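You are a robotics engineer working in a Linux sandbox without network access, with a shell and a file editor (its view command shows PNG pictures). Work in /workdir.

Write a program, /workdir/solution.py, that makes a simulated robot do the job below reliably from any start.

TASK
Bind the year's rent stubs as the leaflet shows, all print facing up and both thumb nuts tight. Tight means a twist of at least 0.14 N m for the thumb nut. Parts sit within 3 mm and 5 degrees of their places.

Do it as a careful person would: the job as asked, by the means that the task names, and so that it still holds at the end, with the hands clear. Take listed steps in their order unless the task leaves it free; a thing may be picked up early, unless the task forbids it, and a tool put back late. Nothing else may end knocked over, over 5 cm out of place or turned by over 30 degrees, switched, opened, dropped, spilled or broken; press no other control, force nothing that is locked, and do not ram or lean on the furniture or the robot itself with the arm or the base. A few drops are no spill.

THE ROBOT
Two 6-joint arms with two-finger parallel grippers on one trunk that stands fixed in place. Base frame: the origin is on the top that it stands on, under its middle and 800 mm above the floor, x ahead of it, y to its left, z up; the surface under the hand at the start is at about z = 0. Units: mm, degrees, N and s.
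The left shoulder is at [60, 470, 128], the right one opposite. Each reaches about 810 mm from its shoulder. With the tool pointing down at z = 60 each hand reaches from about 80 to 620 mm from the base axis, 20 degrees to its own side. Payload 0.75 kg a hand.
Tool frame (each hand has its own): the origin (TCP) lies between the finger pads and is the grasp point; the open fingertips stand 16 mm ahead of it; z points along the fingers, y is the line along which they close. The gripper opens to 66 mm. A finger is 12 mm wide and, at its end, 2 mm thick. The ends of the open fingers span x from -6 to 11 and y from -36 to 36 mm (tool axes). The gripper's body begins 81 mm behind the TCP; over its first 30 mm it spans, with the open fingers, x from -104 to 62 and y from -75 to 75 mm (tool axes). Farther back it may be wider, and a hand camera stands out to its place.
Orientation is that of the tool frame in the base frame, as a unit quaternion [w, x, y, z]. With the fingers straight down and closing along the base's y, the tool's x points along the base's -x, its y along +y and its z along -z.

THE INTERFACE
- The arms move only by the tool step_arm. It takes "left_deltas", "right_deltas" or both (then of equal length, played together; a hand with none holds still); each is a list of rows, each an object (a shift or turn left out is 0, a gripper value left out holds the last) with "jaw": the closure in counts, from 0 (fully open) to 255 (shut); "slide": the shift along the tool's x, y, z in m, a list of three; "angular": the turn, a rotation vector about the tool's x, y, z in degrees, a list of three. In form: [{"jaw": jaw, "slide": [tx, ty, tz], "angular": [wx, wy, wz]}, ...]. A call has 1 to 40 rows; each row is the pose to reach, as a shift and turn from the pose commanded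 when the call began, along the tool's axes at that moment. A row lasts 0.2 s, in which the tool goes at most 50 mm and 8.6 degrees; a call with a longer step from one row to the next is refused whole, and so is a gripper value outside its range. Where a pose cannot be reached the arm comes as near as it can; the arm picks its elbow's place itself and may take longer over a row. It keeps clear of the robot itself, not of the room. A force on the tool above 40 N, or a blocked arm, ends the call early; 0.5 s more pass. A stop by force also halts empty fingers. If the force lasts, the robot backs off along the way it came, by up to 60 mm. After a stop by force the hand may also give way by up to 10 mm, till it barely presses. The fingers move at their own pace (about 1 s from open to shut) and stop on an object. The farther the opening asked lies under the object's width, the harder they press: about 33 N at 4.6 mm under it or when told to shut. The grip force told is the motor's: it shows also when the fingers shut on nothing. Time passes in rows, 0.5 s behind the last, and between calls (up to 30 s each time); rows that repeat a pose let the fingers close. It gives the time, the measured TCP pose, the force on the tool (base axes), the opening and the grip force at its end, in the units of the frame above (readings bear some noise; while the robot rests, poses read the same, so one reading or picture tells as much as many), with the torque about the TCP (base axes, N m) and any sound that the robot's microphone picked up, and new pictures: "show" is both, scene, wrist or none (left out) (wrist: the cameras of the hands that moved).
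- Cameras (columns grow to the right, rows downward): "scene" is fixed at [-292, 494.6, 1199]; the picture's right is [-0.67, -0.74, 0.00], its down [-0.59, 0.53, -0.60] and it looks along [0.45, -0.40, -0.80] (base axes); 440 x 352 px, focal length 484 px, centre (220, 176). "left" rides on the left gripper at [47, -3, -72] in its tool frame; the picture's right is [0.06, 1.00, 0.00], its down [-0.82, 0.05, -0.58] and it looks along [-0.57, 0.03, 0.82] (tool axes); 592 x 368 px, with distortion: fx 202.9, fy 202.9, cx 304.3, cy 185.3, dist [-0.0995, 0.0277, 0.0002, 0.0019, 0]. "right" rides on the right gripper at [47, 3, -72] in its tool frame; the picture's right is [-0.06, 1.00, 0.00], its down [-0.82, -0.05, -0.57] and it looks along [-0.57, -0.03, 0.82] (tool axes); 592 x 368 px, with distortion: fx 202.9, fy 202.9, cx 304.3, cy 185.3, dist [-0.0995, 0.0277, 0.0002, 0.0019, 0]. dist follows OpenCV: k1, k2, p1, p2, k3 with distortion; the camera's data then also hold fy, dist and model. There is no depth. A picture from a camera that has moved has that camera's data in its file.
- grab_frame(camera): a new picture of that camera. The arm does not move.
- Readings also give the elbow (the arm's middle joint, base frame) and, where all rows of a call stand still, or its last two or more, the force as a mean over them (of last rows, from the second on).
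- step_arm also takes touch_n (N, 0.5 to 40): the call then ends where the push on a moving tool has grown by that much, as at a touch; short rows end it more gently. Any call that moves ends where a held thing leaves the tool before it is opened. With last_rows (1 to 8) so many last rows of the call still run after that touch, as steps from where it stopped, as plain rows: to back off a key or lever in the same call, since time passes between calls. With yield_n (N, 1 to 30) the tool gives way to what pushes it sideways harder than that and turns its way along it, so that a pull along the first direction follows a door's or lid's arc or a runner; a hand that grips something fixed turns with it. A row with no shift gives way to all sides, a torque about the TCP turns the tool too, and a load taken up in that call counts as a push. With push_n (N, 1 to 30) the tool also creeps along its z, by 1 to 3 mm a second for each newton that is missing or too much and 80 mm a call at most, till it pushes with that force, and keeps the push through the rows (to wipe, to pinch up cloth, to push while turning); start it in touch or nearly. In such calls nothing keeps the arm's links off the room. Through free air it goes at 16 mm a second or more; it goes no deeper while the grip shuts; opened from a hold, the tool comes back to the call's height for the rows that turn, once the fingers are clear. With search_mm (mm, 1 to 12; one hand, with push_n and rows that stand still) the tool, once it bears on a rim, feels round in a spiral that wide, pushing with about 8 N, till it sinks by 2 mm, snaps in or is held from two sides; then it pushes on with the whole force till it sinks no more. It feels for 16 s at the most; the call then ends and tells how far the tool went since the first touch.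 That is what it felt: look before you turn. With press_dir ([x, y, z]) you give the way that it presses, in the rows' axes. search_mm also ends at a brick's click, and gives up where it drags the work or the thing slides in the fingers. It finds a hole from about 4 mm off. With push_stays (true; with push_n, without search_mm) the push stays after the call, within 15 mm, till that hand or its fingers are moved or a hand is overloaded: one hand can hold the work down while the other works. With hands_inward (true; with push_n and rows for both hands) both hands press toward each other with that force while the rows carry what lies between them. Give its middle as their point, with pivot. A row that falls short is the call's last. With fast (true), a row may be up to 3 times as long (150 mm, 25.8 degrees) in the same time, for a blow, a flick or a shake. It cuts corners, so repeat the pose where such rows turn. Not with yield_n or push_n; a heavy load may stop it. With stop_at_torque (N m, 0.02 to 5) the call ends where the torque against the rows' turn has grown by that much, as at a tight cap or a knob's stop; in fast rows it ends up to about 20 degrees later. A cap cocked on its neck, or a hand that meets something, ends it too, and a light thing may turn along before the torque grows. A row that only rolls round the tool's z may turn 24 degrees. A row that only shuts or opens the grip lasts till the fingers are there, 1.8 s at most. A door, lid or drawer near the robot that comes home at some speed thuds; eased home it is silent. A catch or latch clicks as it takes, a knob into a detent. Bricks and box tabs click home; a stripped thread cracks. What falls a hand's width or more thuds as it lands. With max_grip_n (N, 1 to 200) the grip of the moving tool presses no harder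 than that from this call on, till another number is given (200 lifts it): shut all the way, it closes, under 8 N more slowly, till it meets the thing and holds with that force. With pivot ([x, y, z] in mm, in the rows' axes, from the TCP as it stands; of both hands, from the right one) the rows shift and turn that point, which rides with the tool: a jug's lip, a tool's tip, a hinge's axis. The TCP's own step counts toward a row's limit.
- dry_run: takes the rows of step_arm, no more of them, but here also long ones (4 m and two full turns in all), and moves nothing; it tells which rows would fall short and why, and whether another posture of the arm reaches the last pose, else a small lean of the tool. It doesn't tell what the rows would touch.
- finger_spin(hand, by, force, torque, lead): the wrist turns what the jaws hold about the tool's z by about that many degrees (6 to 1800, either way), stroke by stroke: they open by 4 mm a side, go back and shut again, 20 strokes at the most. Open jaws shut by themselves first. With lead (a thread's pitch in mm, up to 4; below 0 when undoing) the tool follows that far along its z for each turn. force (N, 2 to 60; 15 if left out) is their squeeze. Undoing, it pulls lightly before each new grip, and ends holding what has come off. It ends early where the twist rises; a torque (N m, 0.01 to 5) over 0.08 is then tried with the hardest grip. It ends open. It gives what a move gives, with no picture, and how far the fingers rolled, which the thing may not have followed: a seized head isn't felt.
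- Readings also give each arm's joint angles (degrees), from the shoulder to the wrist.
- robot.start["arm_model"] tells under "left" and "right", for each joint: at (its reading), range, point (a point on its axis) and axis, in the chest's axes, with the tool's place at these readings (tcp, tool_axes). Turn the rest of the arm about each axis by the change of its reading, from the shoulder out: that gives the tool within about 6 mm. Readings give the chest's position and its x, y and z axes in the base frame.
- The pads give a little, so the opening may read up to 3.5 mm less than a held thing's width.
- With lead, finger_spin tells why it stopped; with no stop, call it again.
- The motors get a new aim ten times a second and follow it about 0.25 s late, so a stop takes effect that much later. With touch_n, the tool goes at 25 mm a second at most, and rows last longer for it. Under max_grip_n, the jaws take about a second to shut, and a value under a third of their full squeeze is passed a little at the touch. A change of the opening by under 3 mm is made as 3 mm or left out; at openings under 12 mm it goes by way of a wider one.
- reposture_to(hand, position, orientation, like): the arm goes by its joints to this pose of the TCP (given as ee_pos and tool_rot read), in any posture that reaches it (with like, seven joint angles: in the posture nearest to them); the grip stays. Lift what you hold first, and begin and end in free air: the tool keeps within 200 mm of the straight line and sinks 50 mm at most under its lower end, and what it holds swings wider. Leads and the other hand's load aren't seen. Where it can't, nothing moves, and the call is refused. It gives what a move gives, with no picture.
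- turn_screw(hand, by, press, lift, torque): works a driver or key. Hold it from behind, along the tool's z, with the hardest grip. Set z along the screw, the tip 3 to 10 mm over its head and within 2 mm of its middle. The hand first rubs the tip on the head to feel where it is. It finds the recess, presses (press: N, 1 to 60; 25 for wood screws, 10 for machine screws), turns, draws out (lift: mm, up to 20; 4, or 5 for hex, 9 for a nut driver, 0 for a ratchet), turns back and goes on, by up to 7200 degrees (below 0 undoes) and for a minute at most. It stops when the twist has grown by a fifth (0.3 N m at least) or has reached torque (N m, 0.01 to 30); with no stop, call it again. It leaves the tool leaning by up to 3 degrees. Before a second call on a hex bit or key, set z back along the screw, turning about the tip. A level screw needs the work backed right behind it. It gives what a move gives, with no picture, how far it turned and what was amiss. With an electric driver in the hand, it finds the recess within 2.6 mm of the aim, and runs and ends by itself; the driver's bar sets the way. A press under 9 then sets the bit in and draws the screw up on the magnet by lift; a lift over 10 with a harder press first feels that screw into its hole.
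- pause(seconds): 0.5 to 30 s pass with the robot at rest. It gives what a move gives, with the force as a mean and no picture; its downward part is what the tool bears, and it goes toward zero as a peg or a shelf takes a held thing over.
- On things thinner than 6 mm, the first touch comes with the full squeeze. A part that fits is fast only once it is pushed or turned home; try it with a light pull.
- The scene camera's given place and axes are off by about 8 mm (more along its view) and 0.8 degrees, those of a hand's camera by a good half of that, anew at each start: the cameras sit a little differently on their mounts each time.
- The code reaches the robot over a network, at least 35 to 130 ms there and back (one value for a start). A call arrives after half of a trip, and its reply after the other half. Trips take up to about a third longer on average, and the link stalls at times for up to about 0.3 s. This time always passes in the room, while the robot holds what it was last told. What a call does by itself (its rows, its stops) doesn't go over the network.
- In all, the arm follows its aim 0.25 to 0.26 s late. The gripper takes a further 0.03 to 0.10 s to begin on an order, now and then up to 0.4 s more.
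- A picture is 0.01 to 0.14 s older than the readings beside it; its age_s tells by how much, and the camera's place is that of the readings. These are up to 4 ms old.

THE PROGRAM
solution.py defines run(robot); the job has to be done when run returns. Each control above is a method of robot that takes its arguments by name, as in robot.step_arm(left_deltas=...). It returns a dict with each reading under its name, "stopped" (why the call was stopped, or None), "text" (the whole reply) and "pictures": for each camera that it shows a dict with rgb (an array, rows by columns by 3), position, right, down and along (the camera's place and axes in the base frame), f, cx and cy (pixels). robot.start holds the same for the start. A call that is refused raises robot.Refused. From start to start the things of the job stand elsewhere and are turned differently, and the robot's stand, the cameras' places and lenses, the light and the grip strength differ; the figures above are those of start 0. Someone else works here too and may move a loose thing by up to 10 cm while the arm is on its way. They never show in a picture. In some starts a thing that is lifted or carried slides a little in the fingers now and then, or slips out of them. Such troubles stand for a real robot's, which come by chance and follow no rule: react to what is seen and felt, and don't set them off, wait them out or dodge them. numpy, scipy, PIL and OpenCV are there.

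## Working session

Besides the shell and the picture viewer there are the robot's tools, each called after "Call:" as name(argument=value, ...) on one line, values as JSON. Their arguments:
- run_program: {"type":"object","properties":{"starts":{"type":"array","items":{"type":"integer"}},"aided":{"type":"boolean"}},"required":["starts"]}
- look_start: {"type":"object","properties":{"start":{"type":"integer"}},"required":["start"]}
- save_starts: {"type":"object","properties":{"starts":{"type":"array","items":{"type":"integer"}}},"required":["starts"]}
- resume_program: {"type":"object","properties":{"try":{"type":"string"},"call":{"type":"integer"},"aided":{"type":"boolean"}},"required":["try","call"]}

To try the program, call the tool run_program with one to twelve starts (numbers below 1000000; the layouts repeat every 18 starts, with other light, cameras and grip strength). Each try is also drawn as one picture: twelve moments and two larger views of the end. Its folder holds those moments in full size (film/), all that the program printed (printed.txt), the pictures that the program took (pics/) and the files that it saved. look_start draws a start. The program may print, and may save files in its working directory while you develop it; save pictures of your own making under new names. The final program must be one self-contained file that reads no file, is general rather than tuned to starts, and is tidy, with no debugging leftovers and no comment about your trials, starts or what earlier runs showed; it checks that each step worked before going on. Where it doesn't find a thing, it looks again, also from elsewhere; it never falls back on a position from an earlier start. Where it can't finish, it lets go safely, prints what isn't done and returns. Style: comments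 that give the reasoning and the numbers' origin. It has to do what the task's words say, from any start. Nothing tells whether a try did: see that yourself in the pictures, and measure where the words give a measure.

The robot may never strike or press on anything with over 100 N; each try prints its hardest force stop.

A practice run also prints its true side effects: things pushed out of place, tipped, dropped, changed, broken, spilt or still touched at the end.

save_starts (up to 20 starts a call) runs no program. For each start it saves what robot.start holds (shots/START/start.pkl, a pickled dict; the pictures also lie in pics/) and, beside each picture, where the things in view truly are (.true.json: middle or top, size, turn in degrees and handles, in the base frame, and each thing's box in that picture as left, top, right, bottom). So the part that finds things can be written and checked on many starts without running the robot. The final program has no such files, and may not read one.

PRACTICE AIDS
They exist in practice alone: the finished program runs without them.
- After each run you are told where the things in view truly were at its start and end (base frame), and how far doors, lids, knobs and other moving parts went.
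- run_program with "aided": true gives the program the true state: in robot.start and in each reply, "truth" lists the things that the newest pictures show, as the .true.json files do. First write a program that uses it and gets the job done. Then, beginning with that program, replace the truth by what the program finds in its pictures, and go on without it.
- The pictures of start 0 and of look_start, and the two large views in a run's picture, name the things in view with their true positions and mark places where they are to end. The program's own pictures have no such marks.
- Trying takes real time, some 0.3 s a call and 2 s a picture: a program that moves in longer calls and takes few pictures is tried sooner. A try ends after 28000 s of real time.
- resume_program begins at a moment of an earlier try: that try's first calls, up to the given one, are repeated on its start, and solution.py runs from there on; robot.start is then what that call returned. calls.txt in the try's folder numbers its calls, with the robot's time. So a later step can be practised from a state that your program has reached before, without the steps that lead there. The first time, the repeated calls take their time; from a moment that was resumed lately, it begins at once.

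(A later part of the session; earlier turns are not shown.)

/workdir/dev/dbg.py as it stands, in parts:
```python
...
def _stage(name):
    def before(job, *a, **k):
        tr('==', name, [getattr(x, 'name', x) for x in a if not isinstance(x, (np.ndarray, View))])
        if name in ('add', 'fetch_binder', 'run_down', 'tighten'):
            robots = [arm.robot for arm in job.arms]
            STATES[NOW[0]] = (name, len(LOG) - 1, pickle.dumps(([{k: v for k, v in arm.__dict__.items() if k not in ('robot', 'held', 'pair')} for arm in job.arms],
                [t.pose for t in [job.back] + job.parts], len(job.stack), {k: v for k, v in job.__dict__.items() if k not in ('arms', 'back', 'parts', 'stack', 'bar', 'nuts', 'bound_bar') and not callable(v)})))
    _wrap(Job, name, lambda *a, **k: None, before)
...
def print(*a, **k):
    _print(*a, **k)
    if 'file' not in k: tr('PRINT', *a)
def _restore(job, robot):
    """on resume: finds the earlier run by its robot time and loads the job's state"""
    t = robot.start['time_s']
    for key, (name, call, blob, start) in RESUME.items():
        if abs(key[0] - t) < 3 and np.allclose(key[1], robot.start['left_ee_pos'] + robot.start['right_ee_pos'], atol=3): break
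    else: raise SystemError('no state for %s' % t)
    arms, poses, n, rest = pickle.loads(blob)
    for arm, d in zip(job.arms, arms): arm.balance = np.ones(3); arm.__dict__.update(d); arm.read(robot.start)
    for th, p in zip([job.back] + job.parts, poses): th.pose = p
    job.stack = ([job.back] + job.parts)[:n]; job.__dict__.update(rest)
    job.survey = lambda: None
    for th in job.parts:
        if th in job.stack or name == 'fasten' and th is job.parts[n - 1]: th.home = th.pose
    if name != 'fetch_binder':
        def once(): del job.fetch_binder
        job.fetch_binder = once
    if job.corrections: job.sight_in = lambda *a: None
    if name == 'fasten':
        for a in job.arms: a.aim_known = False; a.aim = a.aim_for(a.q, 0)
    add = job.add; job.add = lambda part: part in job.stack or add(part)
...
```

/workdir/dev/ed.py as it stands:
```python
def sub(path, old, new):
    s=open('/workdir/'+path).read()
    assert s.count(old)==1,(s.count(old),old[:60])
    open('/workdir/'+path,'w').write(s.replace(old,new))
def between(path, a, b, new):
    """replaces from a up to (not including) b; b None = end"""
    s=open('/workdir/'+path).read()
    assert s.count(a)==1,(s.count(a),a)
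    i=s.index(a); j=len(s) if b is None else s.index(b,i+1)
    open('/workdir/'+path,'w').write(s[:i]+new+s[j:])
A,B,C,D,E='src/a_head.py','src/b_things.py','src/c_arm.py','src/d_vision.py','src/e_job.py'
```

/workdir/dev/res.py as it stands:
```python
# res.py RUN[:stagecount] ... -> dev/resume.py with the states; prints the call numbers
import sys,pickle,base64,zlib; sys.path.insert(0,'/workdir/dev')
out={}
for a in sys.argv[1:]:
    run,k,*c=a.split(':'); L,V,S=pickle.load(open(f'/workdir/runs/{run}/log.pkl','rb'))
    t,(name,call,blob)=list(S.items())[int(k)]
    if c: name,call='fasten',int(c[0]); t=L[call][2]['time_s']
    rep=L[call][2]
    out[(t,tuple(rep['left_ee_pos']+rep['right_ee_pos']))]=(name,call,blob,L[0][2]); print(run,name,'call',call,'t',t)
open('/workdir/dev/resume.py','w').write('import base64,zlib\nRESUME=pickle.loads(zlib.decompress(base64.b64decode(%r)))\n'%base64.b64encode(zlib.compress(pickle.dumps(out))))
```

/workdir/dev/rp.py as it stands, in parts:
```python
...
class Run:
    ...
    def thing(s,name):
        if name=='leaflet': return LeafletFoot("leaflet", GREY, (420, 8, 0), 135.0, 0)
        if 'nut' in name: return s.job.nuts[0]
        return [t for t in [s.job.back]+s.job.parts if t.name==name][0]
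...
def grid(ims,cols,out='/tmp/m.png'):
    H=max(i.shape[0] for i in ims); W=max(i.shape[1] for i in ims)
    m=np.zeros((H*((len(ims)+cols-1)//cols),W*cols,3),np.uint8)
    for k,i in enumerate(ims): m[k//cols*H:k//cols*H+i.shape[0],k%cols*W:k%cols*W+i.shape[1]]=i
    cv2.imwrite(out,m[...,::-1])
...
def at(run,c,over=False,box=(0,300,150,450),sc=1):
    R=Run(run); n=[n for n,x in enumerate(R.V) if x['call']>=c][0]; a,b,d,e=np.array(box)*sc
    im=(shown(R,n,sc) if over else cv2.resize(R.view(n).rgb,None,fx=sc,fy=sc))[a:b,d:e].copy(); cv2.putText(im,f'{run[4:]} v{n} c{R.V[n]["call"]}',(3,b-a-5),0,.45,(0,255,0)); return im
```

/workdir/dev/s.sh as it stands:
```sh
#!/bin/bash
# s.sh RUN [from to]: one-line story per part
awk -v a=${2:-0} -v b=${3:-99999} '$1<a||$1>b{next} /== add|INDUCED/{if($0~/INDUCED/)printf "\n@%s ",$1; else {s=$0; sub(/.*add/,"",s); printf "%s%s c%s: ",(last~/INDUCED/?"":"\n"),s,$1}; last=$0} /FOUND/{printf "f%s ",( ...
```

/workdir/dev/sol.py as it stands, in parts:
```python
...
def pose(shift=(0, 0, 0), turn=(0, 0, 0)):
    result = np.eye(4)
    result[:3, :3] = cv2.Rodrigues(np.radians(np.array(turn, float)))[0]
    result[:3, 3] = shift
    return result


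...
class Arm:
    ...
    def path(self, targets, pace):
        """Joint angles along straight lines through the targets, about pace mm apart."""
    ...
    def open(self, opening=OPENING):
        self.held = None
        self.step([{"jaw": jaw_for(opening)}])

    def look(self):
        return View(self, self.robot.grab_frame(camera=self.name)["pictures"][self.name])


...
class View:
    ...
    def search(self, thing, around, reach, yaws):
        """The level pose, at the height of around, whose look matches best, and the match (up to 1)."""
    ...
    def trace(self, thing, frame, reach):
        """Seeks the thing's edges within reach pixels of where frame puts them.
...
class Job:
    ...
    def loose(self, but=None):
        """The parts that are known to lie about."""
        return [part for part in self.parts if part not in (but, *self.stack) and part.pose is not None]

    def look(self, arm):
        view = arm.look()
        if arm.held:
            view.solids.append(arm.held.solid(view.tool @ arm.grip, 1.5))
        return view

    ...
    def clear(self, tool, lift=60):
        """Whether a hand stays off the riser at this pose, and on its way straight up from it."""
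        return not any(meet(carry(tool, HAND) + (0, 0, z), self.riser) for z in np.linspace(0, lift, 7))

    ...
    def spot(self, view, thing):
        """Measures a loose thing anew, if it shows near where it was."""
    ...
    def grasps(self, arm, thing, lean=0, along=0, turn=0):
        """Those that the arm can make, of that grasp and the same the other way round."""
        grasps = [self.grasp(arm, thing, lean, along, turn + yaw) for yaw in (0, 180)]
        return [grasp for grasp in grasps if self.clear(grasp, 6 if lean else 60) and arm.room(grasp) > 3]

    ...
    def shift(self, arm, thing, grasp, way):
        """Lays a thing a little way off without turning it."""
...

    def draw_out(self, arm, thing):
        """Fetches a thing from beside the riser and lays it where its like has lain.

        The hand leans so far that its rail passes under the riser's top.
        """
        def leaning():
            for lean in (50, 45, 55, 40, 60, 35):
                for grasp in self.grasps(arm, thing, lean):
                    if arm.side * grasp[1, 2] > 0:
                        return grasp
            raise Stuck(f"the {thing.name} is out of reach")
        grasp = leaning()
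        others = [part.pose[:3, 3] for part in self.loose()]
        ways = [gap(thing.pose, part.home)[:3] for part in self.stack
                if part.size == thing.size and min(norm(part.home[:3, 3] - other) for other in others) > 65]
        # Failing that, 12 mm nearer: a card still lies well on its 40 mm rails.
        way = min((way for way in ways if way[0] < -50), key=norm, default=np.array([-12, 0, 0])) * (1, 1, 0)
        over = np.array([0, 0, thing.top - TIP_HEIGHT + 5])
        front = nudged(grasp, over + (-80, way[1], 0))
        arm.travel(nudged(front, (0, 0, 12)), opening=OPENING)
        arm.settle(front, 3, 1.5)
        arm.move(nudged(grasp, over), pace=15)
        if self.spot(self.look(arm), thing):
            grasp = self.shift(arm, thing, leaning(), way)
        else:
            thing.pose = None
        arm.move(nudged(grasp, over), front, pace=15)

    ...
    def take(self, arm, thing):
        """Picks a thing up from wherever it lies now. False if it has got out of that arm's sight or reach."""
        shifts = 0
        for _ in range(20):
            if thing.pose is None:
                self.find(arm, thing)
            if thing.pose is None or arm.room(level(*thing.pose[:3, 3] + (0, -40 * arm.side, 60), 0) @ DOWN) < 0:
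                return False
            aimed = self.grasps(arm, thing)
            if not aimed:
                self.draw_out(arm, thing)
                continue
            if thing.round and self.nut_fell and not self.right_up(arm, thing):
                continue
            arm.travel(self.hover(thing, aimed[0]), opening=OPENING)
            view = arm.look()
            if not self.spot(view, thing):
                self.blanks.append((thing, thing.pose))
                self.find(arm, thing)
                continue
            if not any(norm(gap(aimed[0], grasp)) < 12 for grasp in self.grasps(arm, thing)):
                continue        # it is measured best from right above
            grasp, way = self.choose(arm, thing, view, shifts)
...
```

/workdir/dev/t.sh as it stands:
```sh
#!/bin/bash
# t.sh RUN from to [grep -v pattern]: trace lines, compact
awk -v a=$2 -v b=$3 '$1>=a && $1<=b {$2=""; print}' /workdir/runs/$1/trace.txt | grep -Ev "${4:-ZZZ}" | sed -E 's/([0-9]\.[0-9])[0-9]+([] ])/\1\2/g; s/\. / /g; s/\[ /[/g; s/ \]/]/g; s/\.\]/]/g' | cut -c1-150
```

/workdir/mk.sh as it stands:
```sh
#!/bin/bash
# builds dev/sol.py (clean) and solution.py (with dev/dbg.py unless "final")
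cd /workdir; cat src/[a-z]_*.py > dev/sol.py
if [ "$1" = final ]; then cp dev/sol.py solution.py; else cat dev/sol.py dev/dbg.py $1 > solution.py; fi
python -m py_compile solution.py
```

View /tmp/m.png

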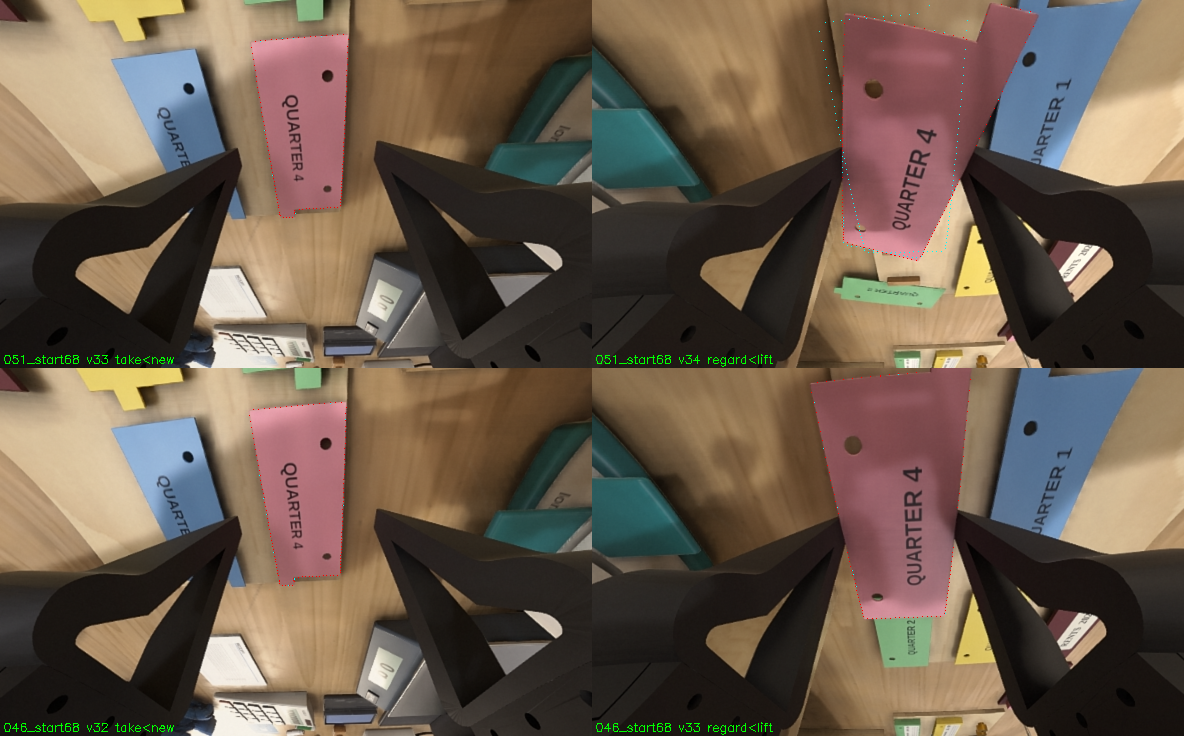

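```bash
cd /workdir && dev/t.sh 051_start61 114 241 | grep "SPOT\|CHOICE\|shut\|push" | cut -c1-110 | sed 's/array//g; s/pink divider//' | paste - - | head -40; python -c "
import sys; sys.path.insert(0,'dev')
from rp import *
grid([at('051_start61',c,True,box=(0,300,150,450)) for c in (124,165,200,228)],4)
"; dev/t.sh 051_start61 124 140 | cut -c1-120
```

```text
124  SPOT v38  True [128.3 -44.8 1.4] yaw -79 tilt [-0 0] share 1.00	126  SPOT v39  True [128.3 -44.3 1.9] yaw -79 tilt [-0 0] share 1.00
126  CHOICE (([0 , 0 , 10.9, 0 , -0 , 180]), ([-0., -0., 0]))	133  shut 46.9 4.7
136  SPOT v40  True [92.7 -4.4 22.2] yaw -79 tilt [-0 25] share 0.64	138  SPOT v41  True [85.7 23.6 1.5] yaw -79 tilt [0 -0] share 1.00
142  SPOT v42  True [85.6 23.3 2] yaw -79 tilt [-0 0] share 1.00	142  CHOICE (([0 , 0 , 10.9, 0 , -0 , 180]), ([-0., -0., 0]))
148  SPOT v43  True [85.7 23.1 1.7] yaw -79 tilt [-0 0] share 1.00	148  CHOICE (([38 , 0 , 10.9, 0 , -0 , 180]), ([-0., -0., 0]))
154  SPOT v44  True [85.9 23.3 1.6] yaw -79 tilt [-0 0] share 1.00	154  CHOICE (([-38 , -0 , 10.9, 0 , -0 , 180]), ([-0., -0., 0]))
160  SPOT v45  True [85.8 23.2 1.8] yaw -79 tilt [-0 0] share 1.00	160  CHOICE (([12 , 0 , 10.9, 0 , -0 , 180]), ([-0., -0., 0]))
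160  == push_along ['right', '']	171  SPOT v46  True [84.1 31.2 2.3] yaw -79 tilt [-0 -0] share 0.90
173  SPOT v47  True [84.2 31.4 1.9] yaw -79 tilt [-0 0] share 1.00	173  CHOICE (([0 , -0 , 10.9, 0 , -0 , 180]), ([-0., -0., 0]))
179  SPOT v48  True [84.1 31.6 2.1] yaw -79 tilt [-0 -0] share 1.00	179  CHOICE (([-38 , -0 , 10.9, -0 , -0 , -0]), ([0., -0., 0]))
186  SPOT v51  True [84.2 31.2 2.1] yaw -79 tilt [-0 0] share 1.00	186  CHOICE (([38 , 0 , 10.9, 0 , 0 , 180]), ([-0., -0., 0]))
192  SPOT v52  True [84.2 31.3 1.9] yaw -79 tilt [-0 -0] share 1.00	192  CHOICE (([-38 , 0 , 10.9, 0 , -0 , 180]), ([0., -0., 0]))
199  SPOT v53  True [84.3 31.4 1.8] yaw -79 tilt [-0 -0] share 1.00	199  CHOICE (([12 , 0 , 10.9, 0 , 0 , 180]), ([0., -0., 0]))
205  SPOT v54  True [84.4 31.6 2.1] yaw -79 tilt [-0 0] share 1.00	205  CHOICE (([-52.78, -0 , 11.18, -0 , -10 , -0]), ([-9.36, 49.12, 0]))
205  == push_along ['right', '']	216  SPOT v55  True [84.3 31.1 2.1] yaw -79 tilt [-0 -0] share 0.89
218  SPOT v56  True [84.1 31.3 2.0] yaw -79 tilt [-0 -0] share 1.00	218  CHOICE (([0 , 0 , 10.9, 0 , -0 , 180]), ([0., -0., 0]))
224  SPOT v57  True [84.2 31.2 2.0] yaw -79 tilt [-0 -0] share 1.00	224  CHOICE (([38 , 0 , 10.9, 0 , 0 , 180]), ([0., -0., 0]))
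230  SPOT v58  True [84.2 31.3 1.9] yaw -79 tilt [-0 -0] share 1.00	230  CHOICE (([-38 , 0 , 10.9, 0 , -0 , 180]), ([0., -0., 0]))
239  shut 51.7 10.2	
124  SPOT v38 pink divider True [128.3 -44.8 1.4] yaw -79 tilt [-0 0] share 1.00
125  move r [130 -53 57] err [0.1 -0.0 -0.5 0.1 -0.1 -0.3] F [-0.2, -1.3, 1.6] w 66.0
126  SPOT v39 pink divider True [128.3 -44.3 1.9] yaw -79 tilt [-0 0] share 1.00
126  CHOICE (array([0 , 0 , 10.9, 0 , -0 , 180]), array([-0., -0., 0]))
128  move r [128 -44 23] err [-0.0 0.3 0.0 0.2 0.0 -0.2] F [-0.1, 2.2, 2.8] w 62.1
129  move r [128 -44 19] err [0.4 0.1 -0.2 0.0 -0.1 -0.0] F [0.2, 0.6, 2.5] w 62.1
130  move r [128 -44 17] err [0.7 0.1 0.0 0.1 -0.1 -0.0] F [0.0, 1.3, 3.3] w 62.1
131  move r [128 -44 15] err [0.6 0.3 0.9 0.1 -0.1 -0.0] F [0.7, 1.0, 5.4] w 62.1
132  move r [128 -44 13] err [0.5 0.3 2.9 0.1 -0.1 -0.0] F [1.3, 1.0, 8.8] w 62.1
133  shut 46.9 4.7
135  move r [129 -52 58] err [-0.3 0.3 0.6 -0.0 -0.0 -0.0] F [0.5, 0.6, 2.5] w 65.6
136  SPOT v40 pink divider True [92.7 -4.4 22.2] yaw -79 tilt [-0 25] share 0.64
137  TEXT step_arm right hand out of reach, approached as far as the arm can: row 7 (row 7: the arm would meet the robot
137  move r [70 -17 72] err [9.7 -7.3 46.3 -1.2 5.5 0.0] F [1.4, -8.2, -0.8] w 65.6 STOPPED
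138  SPOT v41 pink divider True [85.7 23.6 1.5] yaw -79 tilt [0 -0] share 1.00
139  move r [80 -25 120] err [1.4 0.9 1.3 0.1 -0.4 -0.0] F [1.3, -2.0, -2.4] w 65.6
```

View /tmp/m.png

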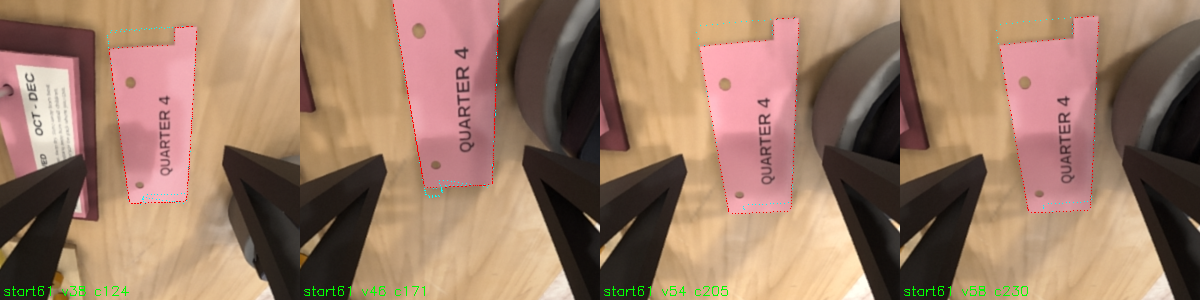

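```bash
cd /workdir && python - <<'E'
import glob,re,collections
res=collections.Counter(); odd=[]
for f in sorted(glob.glob('runs/0[345]*/trace.txt')):
    last=None
    for l in open(f):
        m=re.search(r'SPOT v\d+ (.*?) True\s+(?:down )?\[\s*(\S+)\s+(\S+)\s+([-\d.]+)',l)
        if m: last=(m.group(1),float(m.group(4)))
        m=re.search(r'shut (\S+) (\S+)',l)
        if m and last and ('divider' in last[0] or last[0]=='cover'):
            w=float(m.group(1)); where='rails' if 14<last[1]<21 else 'desk' if last[1]<4.5 else 'other'
            kind='ok' if 50.5<w<52.3 else 'empty' if w<48.5 else 'odd'
            res[where,kind]+=1
            if kind!='ok' and where!='other': odd.append((f.split('/')[1],l.split()[0],where,last[0],w))
            last=None
print(res); print(*odd,sep='\n')
E
```

```text
Counter({('rails', 'ok'): 447, ('other', 'ok'): 66, ('desk', 'ok'): 25, ('rails', 'empty'): 6, ('rails', 'odd'): 5, ('other', 'empty'): 5, ('desk', 'empty'): 2, ('other', 'odd'): 2})
('032_start11', '378', 'rails', 'blue divider', 58.3)
('032_start11', '386', 'rails', 'blue divider', 49.9)
('032_start11', '402', 'rails', 'blue divider', 45.6)
('032_start11', '419', 'rails', 'blue divider', 46.1)
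('032_start8', '455', 'rails', 'blue divider', 44.9)
('037_start22', '119', 'rails', 'pink divider', 47.9)
('037_start22', '126', 'rails', 'pink divider', 44.4)
('037_start22', '136', 'rails', 'pink divider', 47.9)
('037_start22', '147', 'rails', 'pink divider', 53.9)
('049_start63', '528', 'rails', 'blue divider', 52.4)
('051_start61', '133', 'desk', 'pink divider', 46.9)
('051_start68', '114', 'rails', 'pink divider', 53.7)
('051_start69', '420', 'desk', 'blue divider', 46.2)
```

```bash
cd /workdir && python - <<'E'
import sys; sys.path.insert(0,'dev')
from ed import *
between(E,"    def draw_out(self","        others = [part.pose[:3, 3] for part in self.loose()]",'''    def ducking(self, arm, thing):
        """A grasp that leans so far that the hand's rail passes under the riser's top, or None."""
        along = (0, -0.25, 0.25)[len(self.misses) % 3] * thing.size[0]
        return next((grasp for lean in (50, 45, 55, 40, 60, 35) for grasp in self.grasps(arm, thing, lean, along)
                     if grasp[0, 2] + arm.side * grasp[1, 2] > 0), None)

    def draw_out(self, arm, thing, grasp):
        """Fetches a thing from beside the riser and lays it where its like has lain."""
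''')
sub(E,'''        if self.spot(self.look(arm), thing):
            grasp = self.shift(arm, thing, leaning(), way)
''','''        if self.spot(self.look(arm), thing) and (measured := self.ducking(arm, thing)) is not None:
            grasp = self.shift(arm, thing, measured, way)
''')
sub(E,'''            if not aimed:
                self.draw_out(arm, thing)
                continue
''','''            if not aimed:
                if self.clear(self.grasp(arm, thing)) or (grasp := self.ducking(arm, thing)) is None:
                    return False
                self.draw_out(arm, thing, grasp)
                continue
''')
E
python - <<'E'
import pickle,sys; sys.path.insert(0,'/workdir/dev')
L,V,S=pickle.load(open('/workdir/runs/051_start68/log.pkl','rb'))
print([(i,n,c) for i,(n,c,_) in enumerate(S.values())])
E
```

```text
[(0, 'fetch_binder', 48), (1, 'add', 67), (2, 'add', 107), (3, 'add', 191), (4, 'add', 215), (5, 'add', 260), (6, 'add', 302), (7, 'add', 513), (8, 'fetch_binder', 533), (9, 'add', 568), (10, 'add', 613)]
```

```bash
cd /workdir && python - <<'E'
import sys; sys.path.insert(0,'dev')
from ed import *
sub('dev/res.py',"    rep=L[call][2]\n","    rep=L[call][2]\n    st=pickle.loads(blob); st[3]['homes']=pickle.loads(list(S.values())[0][2])[1]; blob=pickle.dumps(st)\n")
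sub('dev/dbg.py',"""    for th in job.parts:
        if th in job.stack or name == 'fasten' and th is job.parts[n - 1]: th.home = th.pose""","""    for th, home in zip(job.parts, job.homes[1:]):
        if th in job.stack or name == 'fasten' and th is job.parts[n - 1]: th.home = home""")
E
python dev/res.py 051_start68:4:254; echo "Job.tighten = lambda *a: None" > dev/notight.py; ./mk.sh "dev/resume.py dev/notight.py"; sed -n 252,257p runs/051_start68/calls.txt | cut -c1-100
```

```text
051_start68 fasten call 254 t 447.9
252 444.2 s step_arm
253 446.9 s step_arm
254 447.9 s step_arm
255 450.3 s step_arm
256 450.3 s grab_frame
257 451.3 s step_arm
```

Call:
resume_program(try="051_start68", call=254)

```text
start 68: the program crashed; ended at 530 s after 55 calls; force stops 0; side effects: none; picture: runs/052_start68/film.png
truly, at the start (base frame, mm): binder back middle [334.0, 11.0, 37.0], turned 49.0 degrees; stub block middle [351.0, 329.0, 14.0], turned -81.0 degrees; divider middle [454.0, -307.0, 16.0], turned -80.0 degrees; stub block middle [290.0, 182.0, 14.0], turned -81.0 degrees; divider middle [349.0, -187.0, 16.0], turned -80.0 degrees; stub block middle [372.0, 195.0, 14.0], turned -81.0 degrees; divider middle [431.0, -173.0, 16.0], turned -80.0 degrees; stub block middle [269.0, 316.0, 14.0], turned -81.0 degrees; divider middle [372.0, -321.0, 16.0], turned -80.0 degrees; binder cover middle [266.0, -196.0, 17.0], turned -80.0 degrees; clamp bar middle [187.0, 303.0, 17.0], turned -81.0 degrees; thumb nut middle [203.0, 204.0, 15.0], turned -81.0 degrees; thumb nut middle [216.0, 166.0, 15.0], turned -1.0 degrees; stub board middle [280.0, 247.0, 8.0], turned -81.0 degrees; binder leaflet middle [580.0, 46.0, 268.0], turned -80.0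 degrees; divider board middle [360.0, -251.0, 8.0], turned -80.0 degrees
truly, at the end (base frame, mm): binder back middle [205.0, -24.0, 37.0], turned -81.0 degrees; stub block middle [204.0, -24.0, 12.0], turned -81.0 degrees; divider middle [205.0, -29.0, 18.0], turned -81.0 degrees; stub block middle [204.0, -24.0, 24.0], turned -81.0 degrees; divider middle [205.0, -30.0, 30.0], turned -81.0 degrees; stub block middle [372.0, 195.0, 14.0], turned -81.0 degrees; divider middle [441.0, -104.0, 9.0], turned -7.0 degrees; stub block middle [269.0, 316.0, 14.0], turned -81.0 degrees; divider middle [372.0, -321.0, 16.0], turned -80.0 degrees; binder cover middle [267.0, -196.0, 17.0], turned -80.0 degrees; clamp bar middle [187.0, 303.0, 17.0], turned -81.0 degrees; thumb nut middle [203.0, 204.0, 15.0], turned -81.0 degrees; thumb nut middle [216.0, 166.0, 15.0], turned -1.0 degrees; stub board middle [280.0, 247.0, 8.0], turned -81.0 degrees; divider board middle [361.0, -252.0, 8.0], turned -80.0 degrees; receipt pad middle [357.0, -564.0, 3.0], turned -78.0 degrees
truly, parts that move: punch waste drawer slides from 0 (shut) to 120 (open) mm: 0 at the start, 0 to 0 on the way, 0 at the end; postage label printer print button slides from 0 (shut) to 2 (open) mm: -0 at the start, -0 to -0 on the way, -0 at the end
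cpu 4
Traceback (most recent call last):
  File "solution.py", line 1847, in run
    _run(spy)
    ~~~~^^^^^
  File "solution.py", line 1734, in run
    job.work()
    ~~~~~~~~^^
  File "solution.py", line 1716, in work
    self.add(part)
    ~~~~~~~~^^^^^^
  File "solution.py", line 1839, in <lambda>
    add = job.add; job.add = lambda part: part in job.stack or add(part)
                                                               ~~~^^^^^^
  File "solution.py", line 1768, in new
    if before: before(self, *a, **k)
               ~~~~~~^^^^^^^^^^^^^^^
  File "solution.py", line 1810, in before
    STATES[NOW[0]] = (name, len(LOG) - 1, pickle.dumps(([{k: v for k, v in arm.__dict__.items() if k not in ('robot', 'held', 'pair')} for arm in job.arms],
                                          ~~~~~~~~~~~~^^^^^^^^^^^^^^^^^^^^^^^^^^^^^^^^^^^^^^^^^^^^^^^^^^^^^^^^^^^^^^^^^^^^^^^^^^^^^^^^^^^^^^^^^^^^^^^^^^^^^^
_pickle.PicklingError: Can't pickle <class '<run_path>.Thing'>: import of module '<run_path>' failed
```

```bash
cd /workdir && sed -i "s/'nuts', 'bound_bar')/'nuts', 'bound_bar', 'blanks')/" dev/dbg.py && ./mk.sh "dev/resume.py dev/notight.py"
```

```text
(no output)
```

Call:
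resume_program(try="051_start68", call=254)

```text
start 68: the program ran to its end; ended at 864 s after 288 calls; force stops 0; side effects: none; picture: runs/053_start68/film.png
truly, at the start (base frame, mm): binder back middle [334.0, 11.0, 37.0], turned 49.0 degrees; stub block middle [351.0, 329.0, 14.0], turned -81.0 degrees; divider middle [454.0, -307.0, 16.0], turned -80.0 degrees; stub block middle [290.0, 182.0, 14.0], turned -81.0 degrees; divider middle [349.0, -187.0, 16.0], turned -80.0 degrees; stub block middle [372.0, 195.0, 14.0], turned -81.0 degrees; divider middle [431.0, -173.0, 16.0], turned -80.0 degrees; stub block middle [269.0, 316.0, 14.0], turned -81.0 degrees; divider middle [372.0, -321.0, 16.0], turned -80.0 degrees; binder cover middle [266.0, -196.0, 17.0], turned -80.0 degrees; clamp bar middle [187.0, 303.0, 17.0], turned -81.0 degrees; thumb nut middle [203.0, 204.0, 15.0], turned -81.0 degrees; thumb nut middle [216.0, 166.0, 15.0], turned -1.0 degrees; stub board middle [280.0, 247.0, 8.0], turned -81.0 degrees; binder leaflet middle [580.0, 46.0, 268.0], turned -80.0 degrees; divider board middle [360.0, -251.0, 8.0], turned -80.0 degrees
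truly, at the end (base frame, mm): binder back middle [205.0, -23.0, 37.0], turned -81.0 degrees; stub block middle [204.0, -22.0, 12.0], turned -81.0 degrees; divider middle [205.0, -28.0, 18.0], turned -81.0 degrees; stub block middle [204.0, -23.0, 24.0], turned -81.0 degrees; divider middle [205.0, -29.0, 30.0], turned -80.0 degrees; stub block middle [205.0, -23.0, 37.0], turned -81.0 degrees; divider middle [205.0, -28.0, 43.0], turned -82.0 degrees; stub block middle [204.0, -22.0, 49.0], turned -81.0 degrees; divider middle [206.0, -27.0, 55.0], turned -81.0 degrees; binder cover middle [205.0, -22.0, 58.0], turned -81.0 degrees; clamp bar middle [219.0, -21.0, 61.0], turned -80.0 degrees; thumb nut middle [213.0, 19.0, 75.0], turned -67.0 degrees; thumb nut middle [226.0, -60.0, 75.0], turned 6.0 degrees; stub board middle [280.0, 247.0, 8.0], turned -81.0 degrees; divider board middle [360.0, -259.0, 8.0], turned -80.0 degrees; receipt pad middle [357.0, -564.0, 3.0], turned -78.0 degrees
truly, parts that move: punch waste drawer slides from 0 (shut) to 120 (open) mm: 0 at the start, 0 to 0 on the way, 0 at the end; postage label printer print button slides from 0 (shut) to 2 (open) mm: -0 at the start, -0 to -0 on the way, -0 at the end
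The stubs are bound and both thumb nuts are tight.
cpu 11
```

```bash
cd /workdir && dev/s.sh 053_start68 | cut -c1-150 | sed -n 2,4p; cp -r src /tmp/src_053; awk 'length>120' src/*.py; ./mk.sh
```

```text
 ['yellow divider'] c6: s0 f0 f c thr44 IN1 
 ['green stub block'] c60: draw sh c thr82 IN1 
 ['green divider'] c97: draw s0 f draw sh c thr133 IN1 
```

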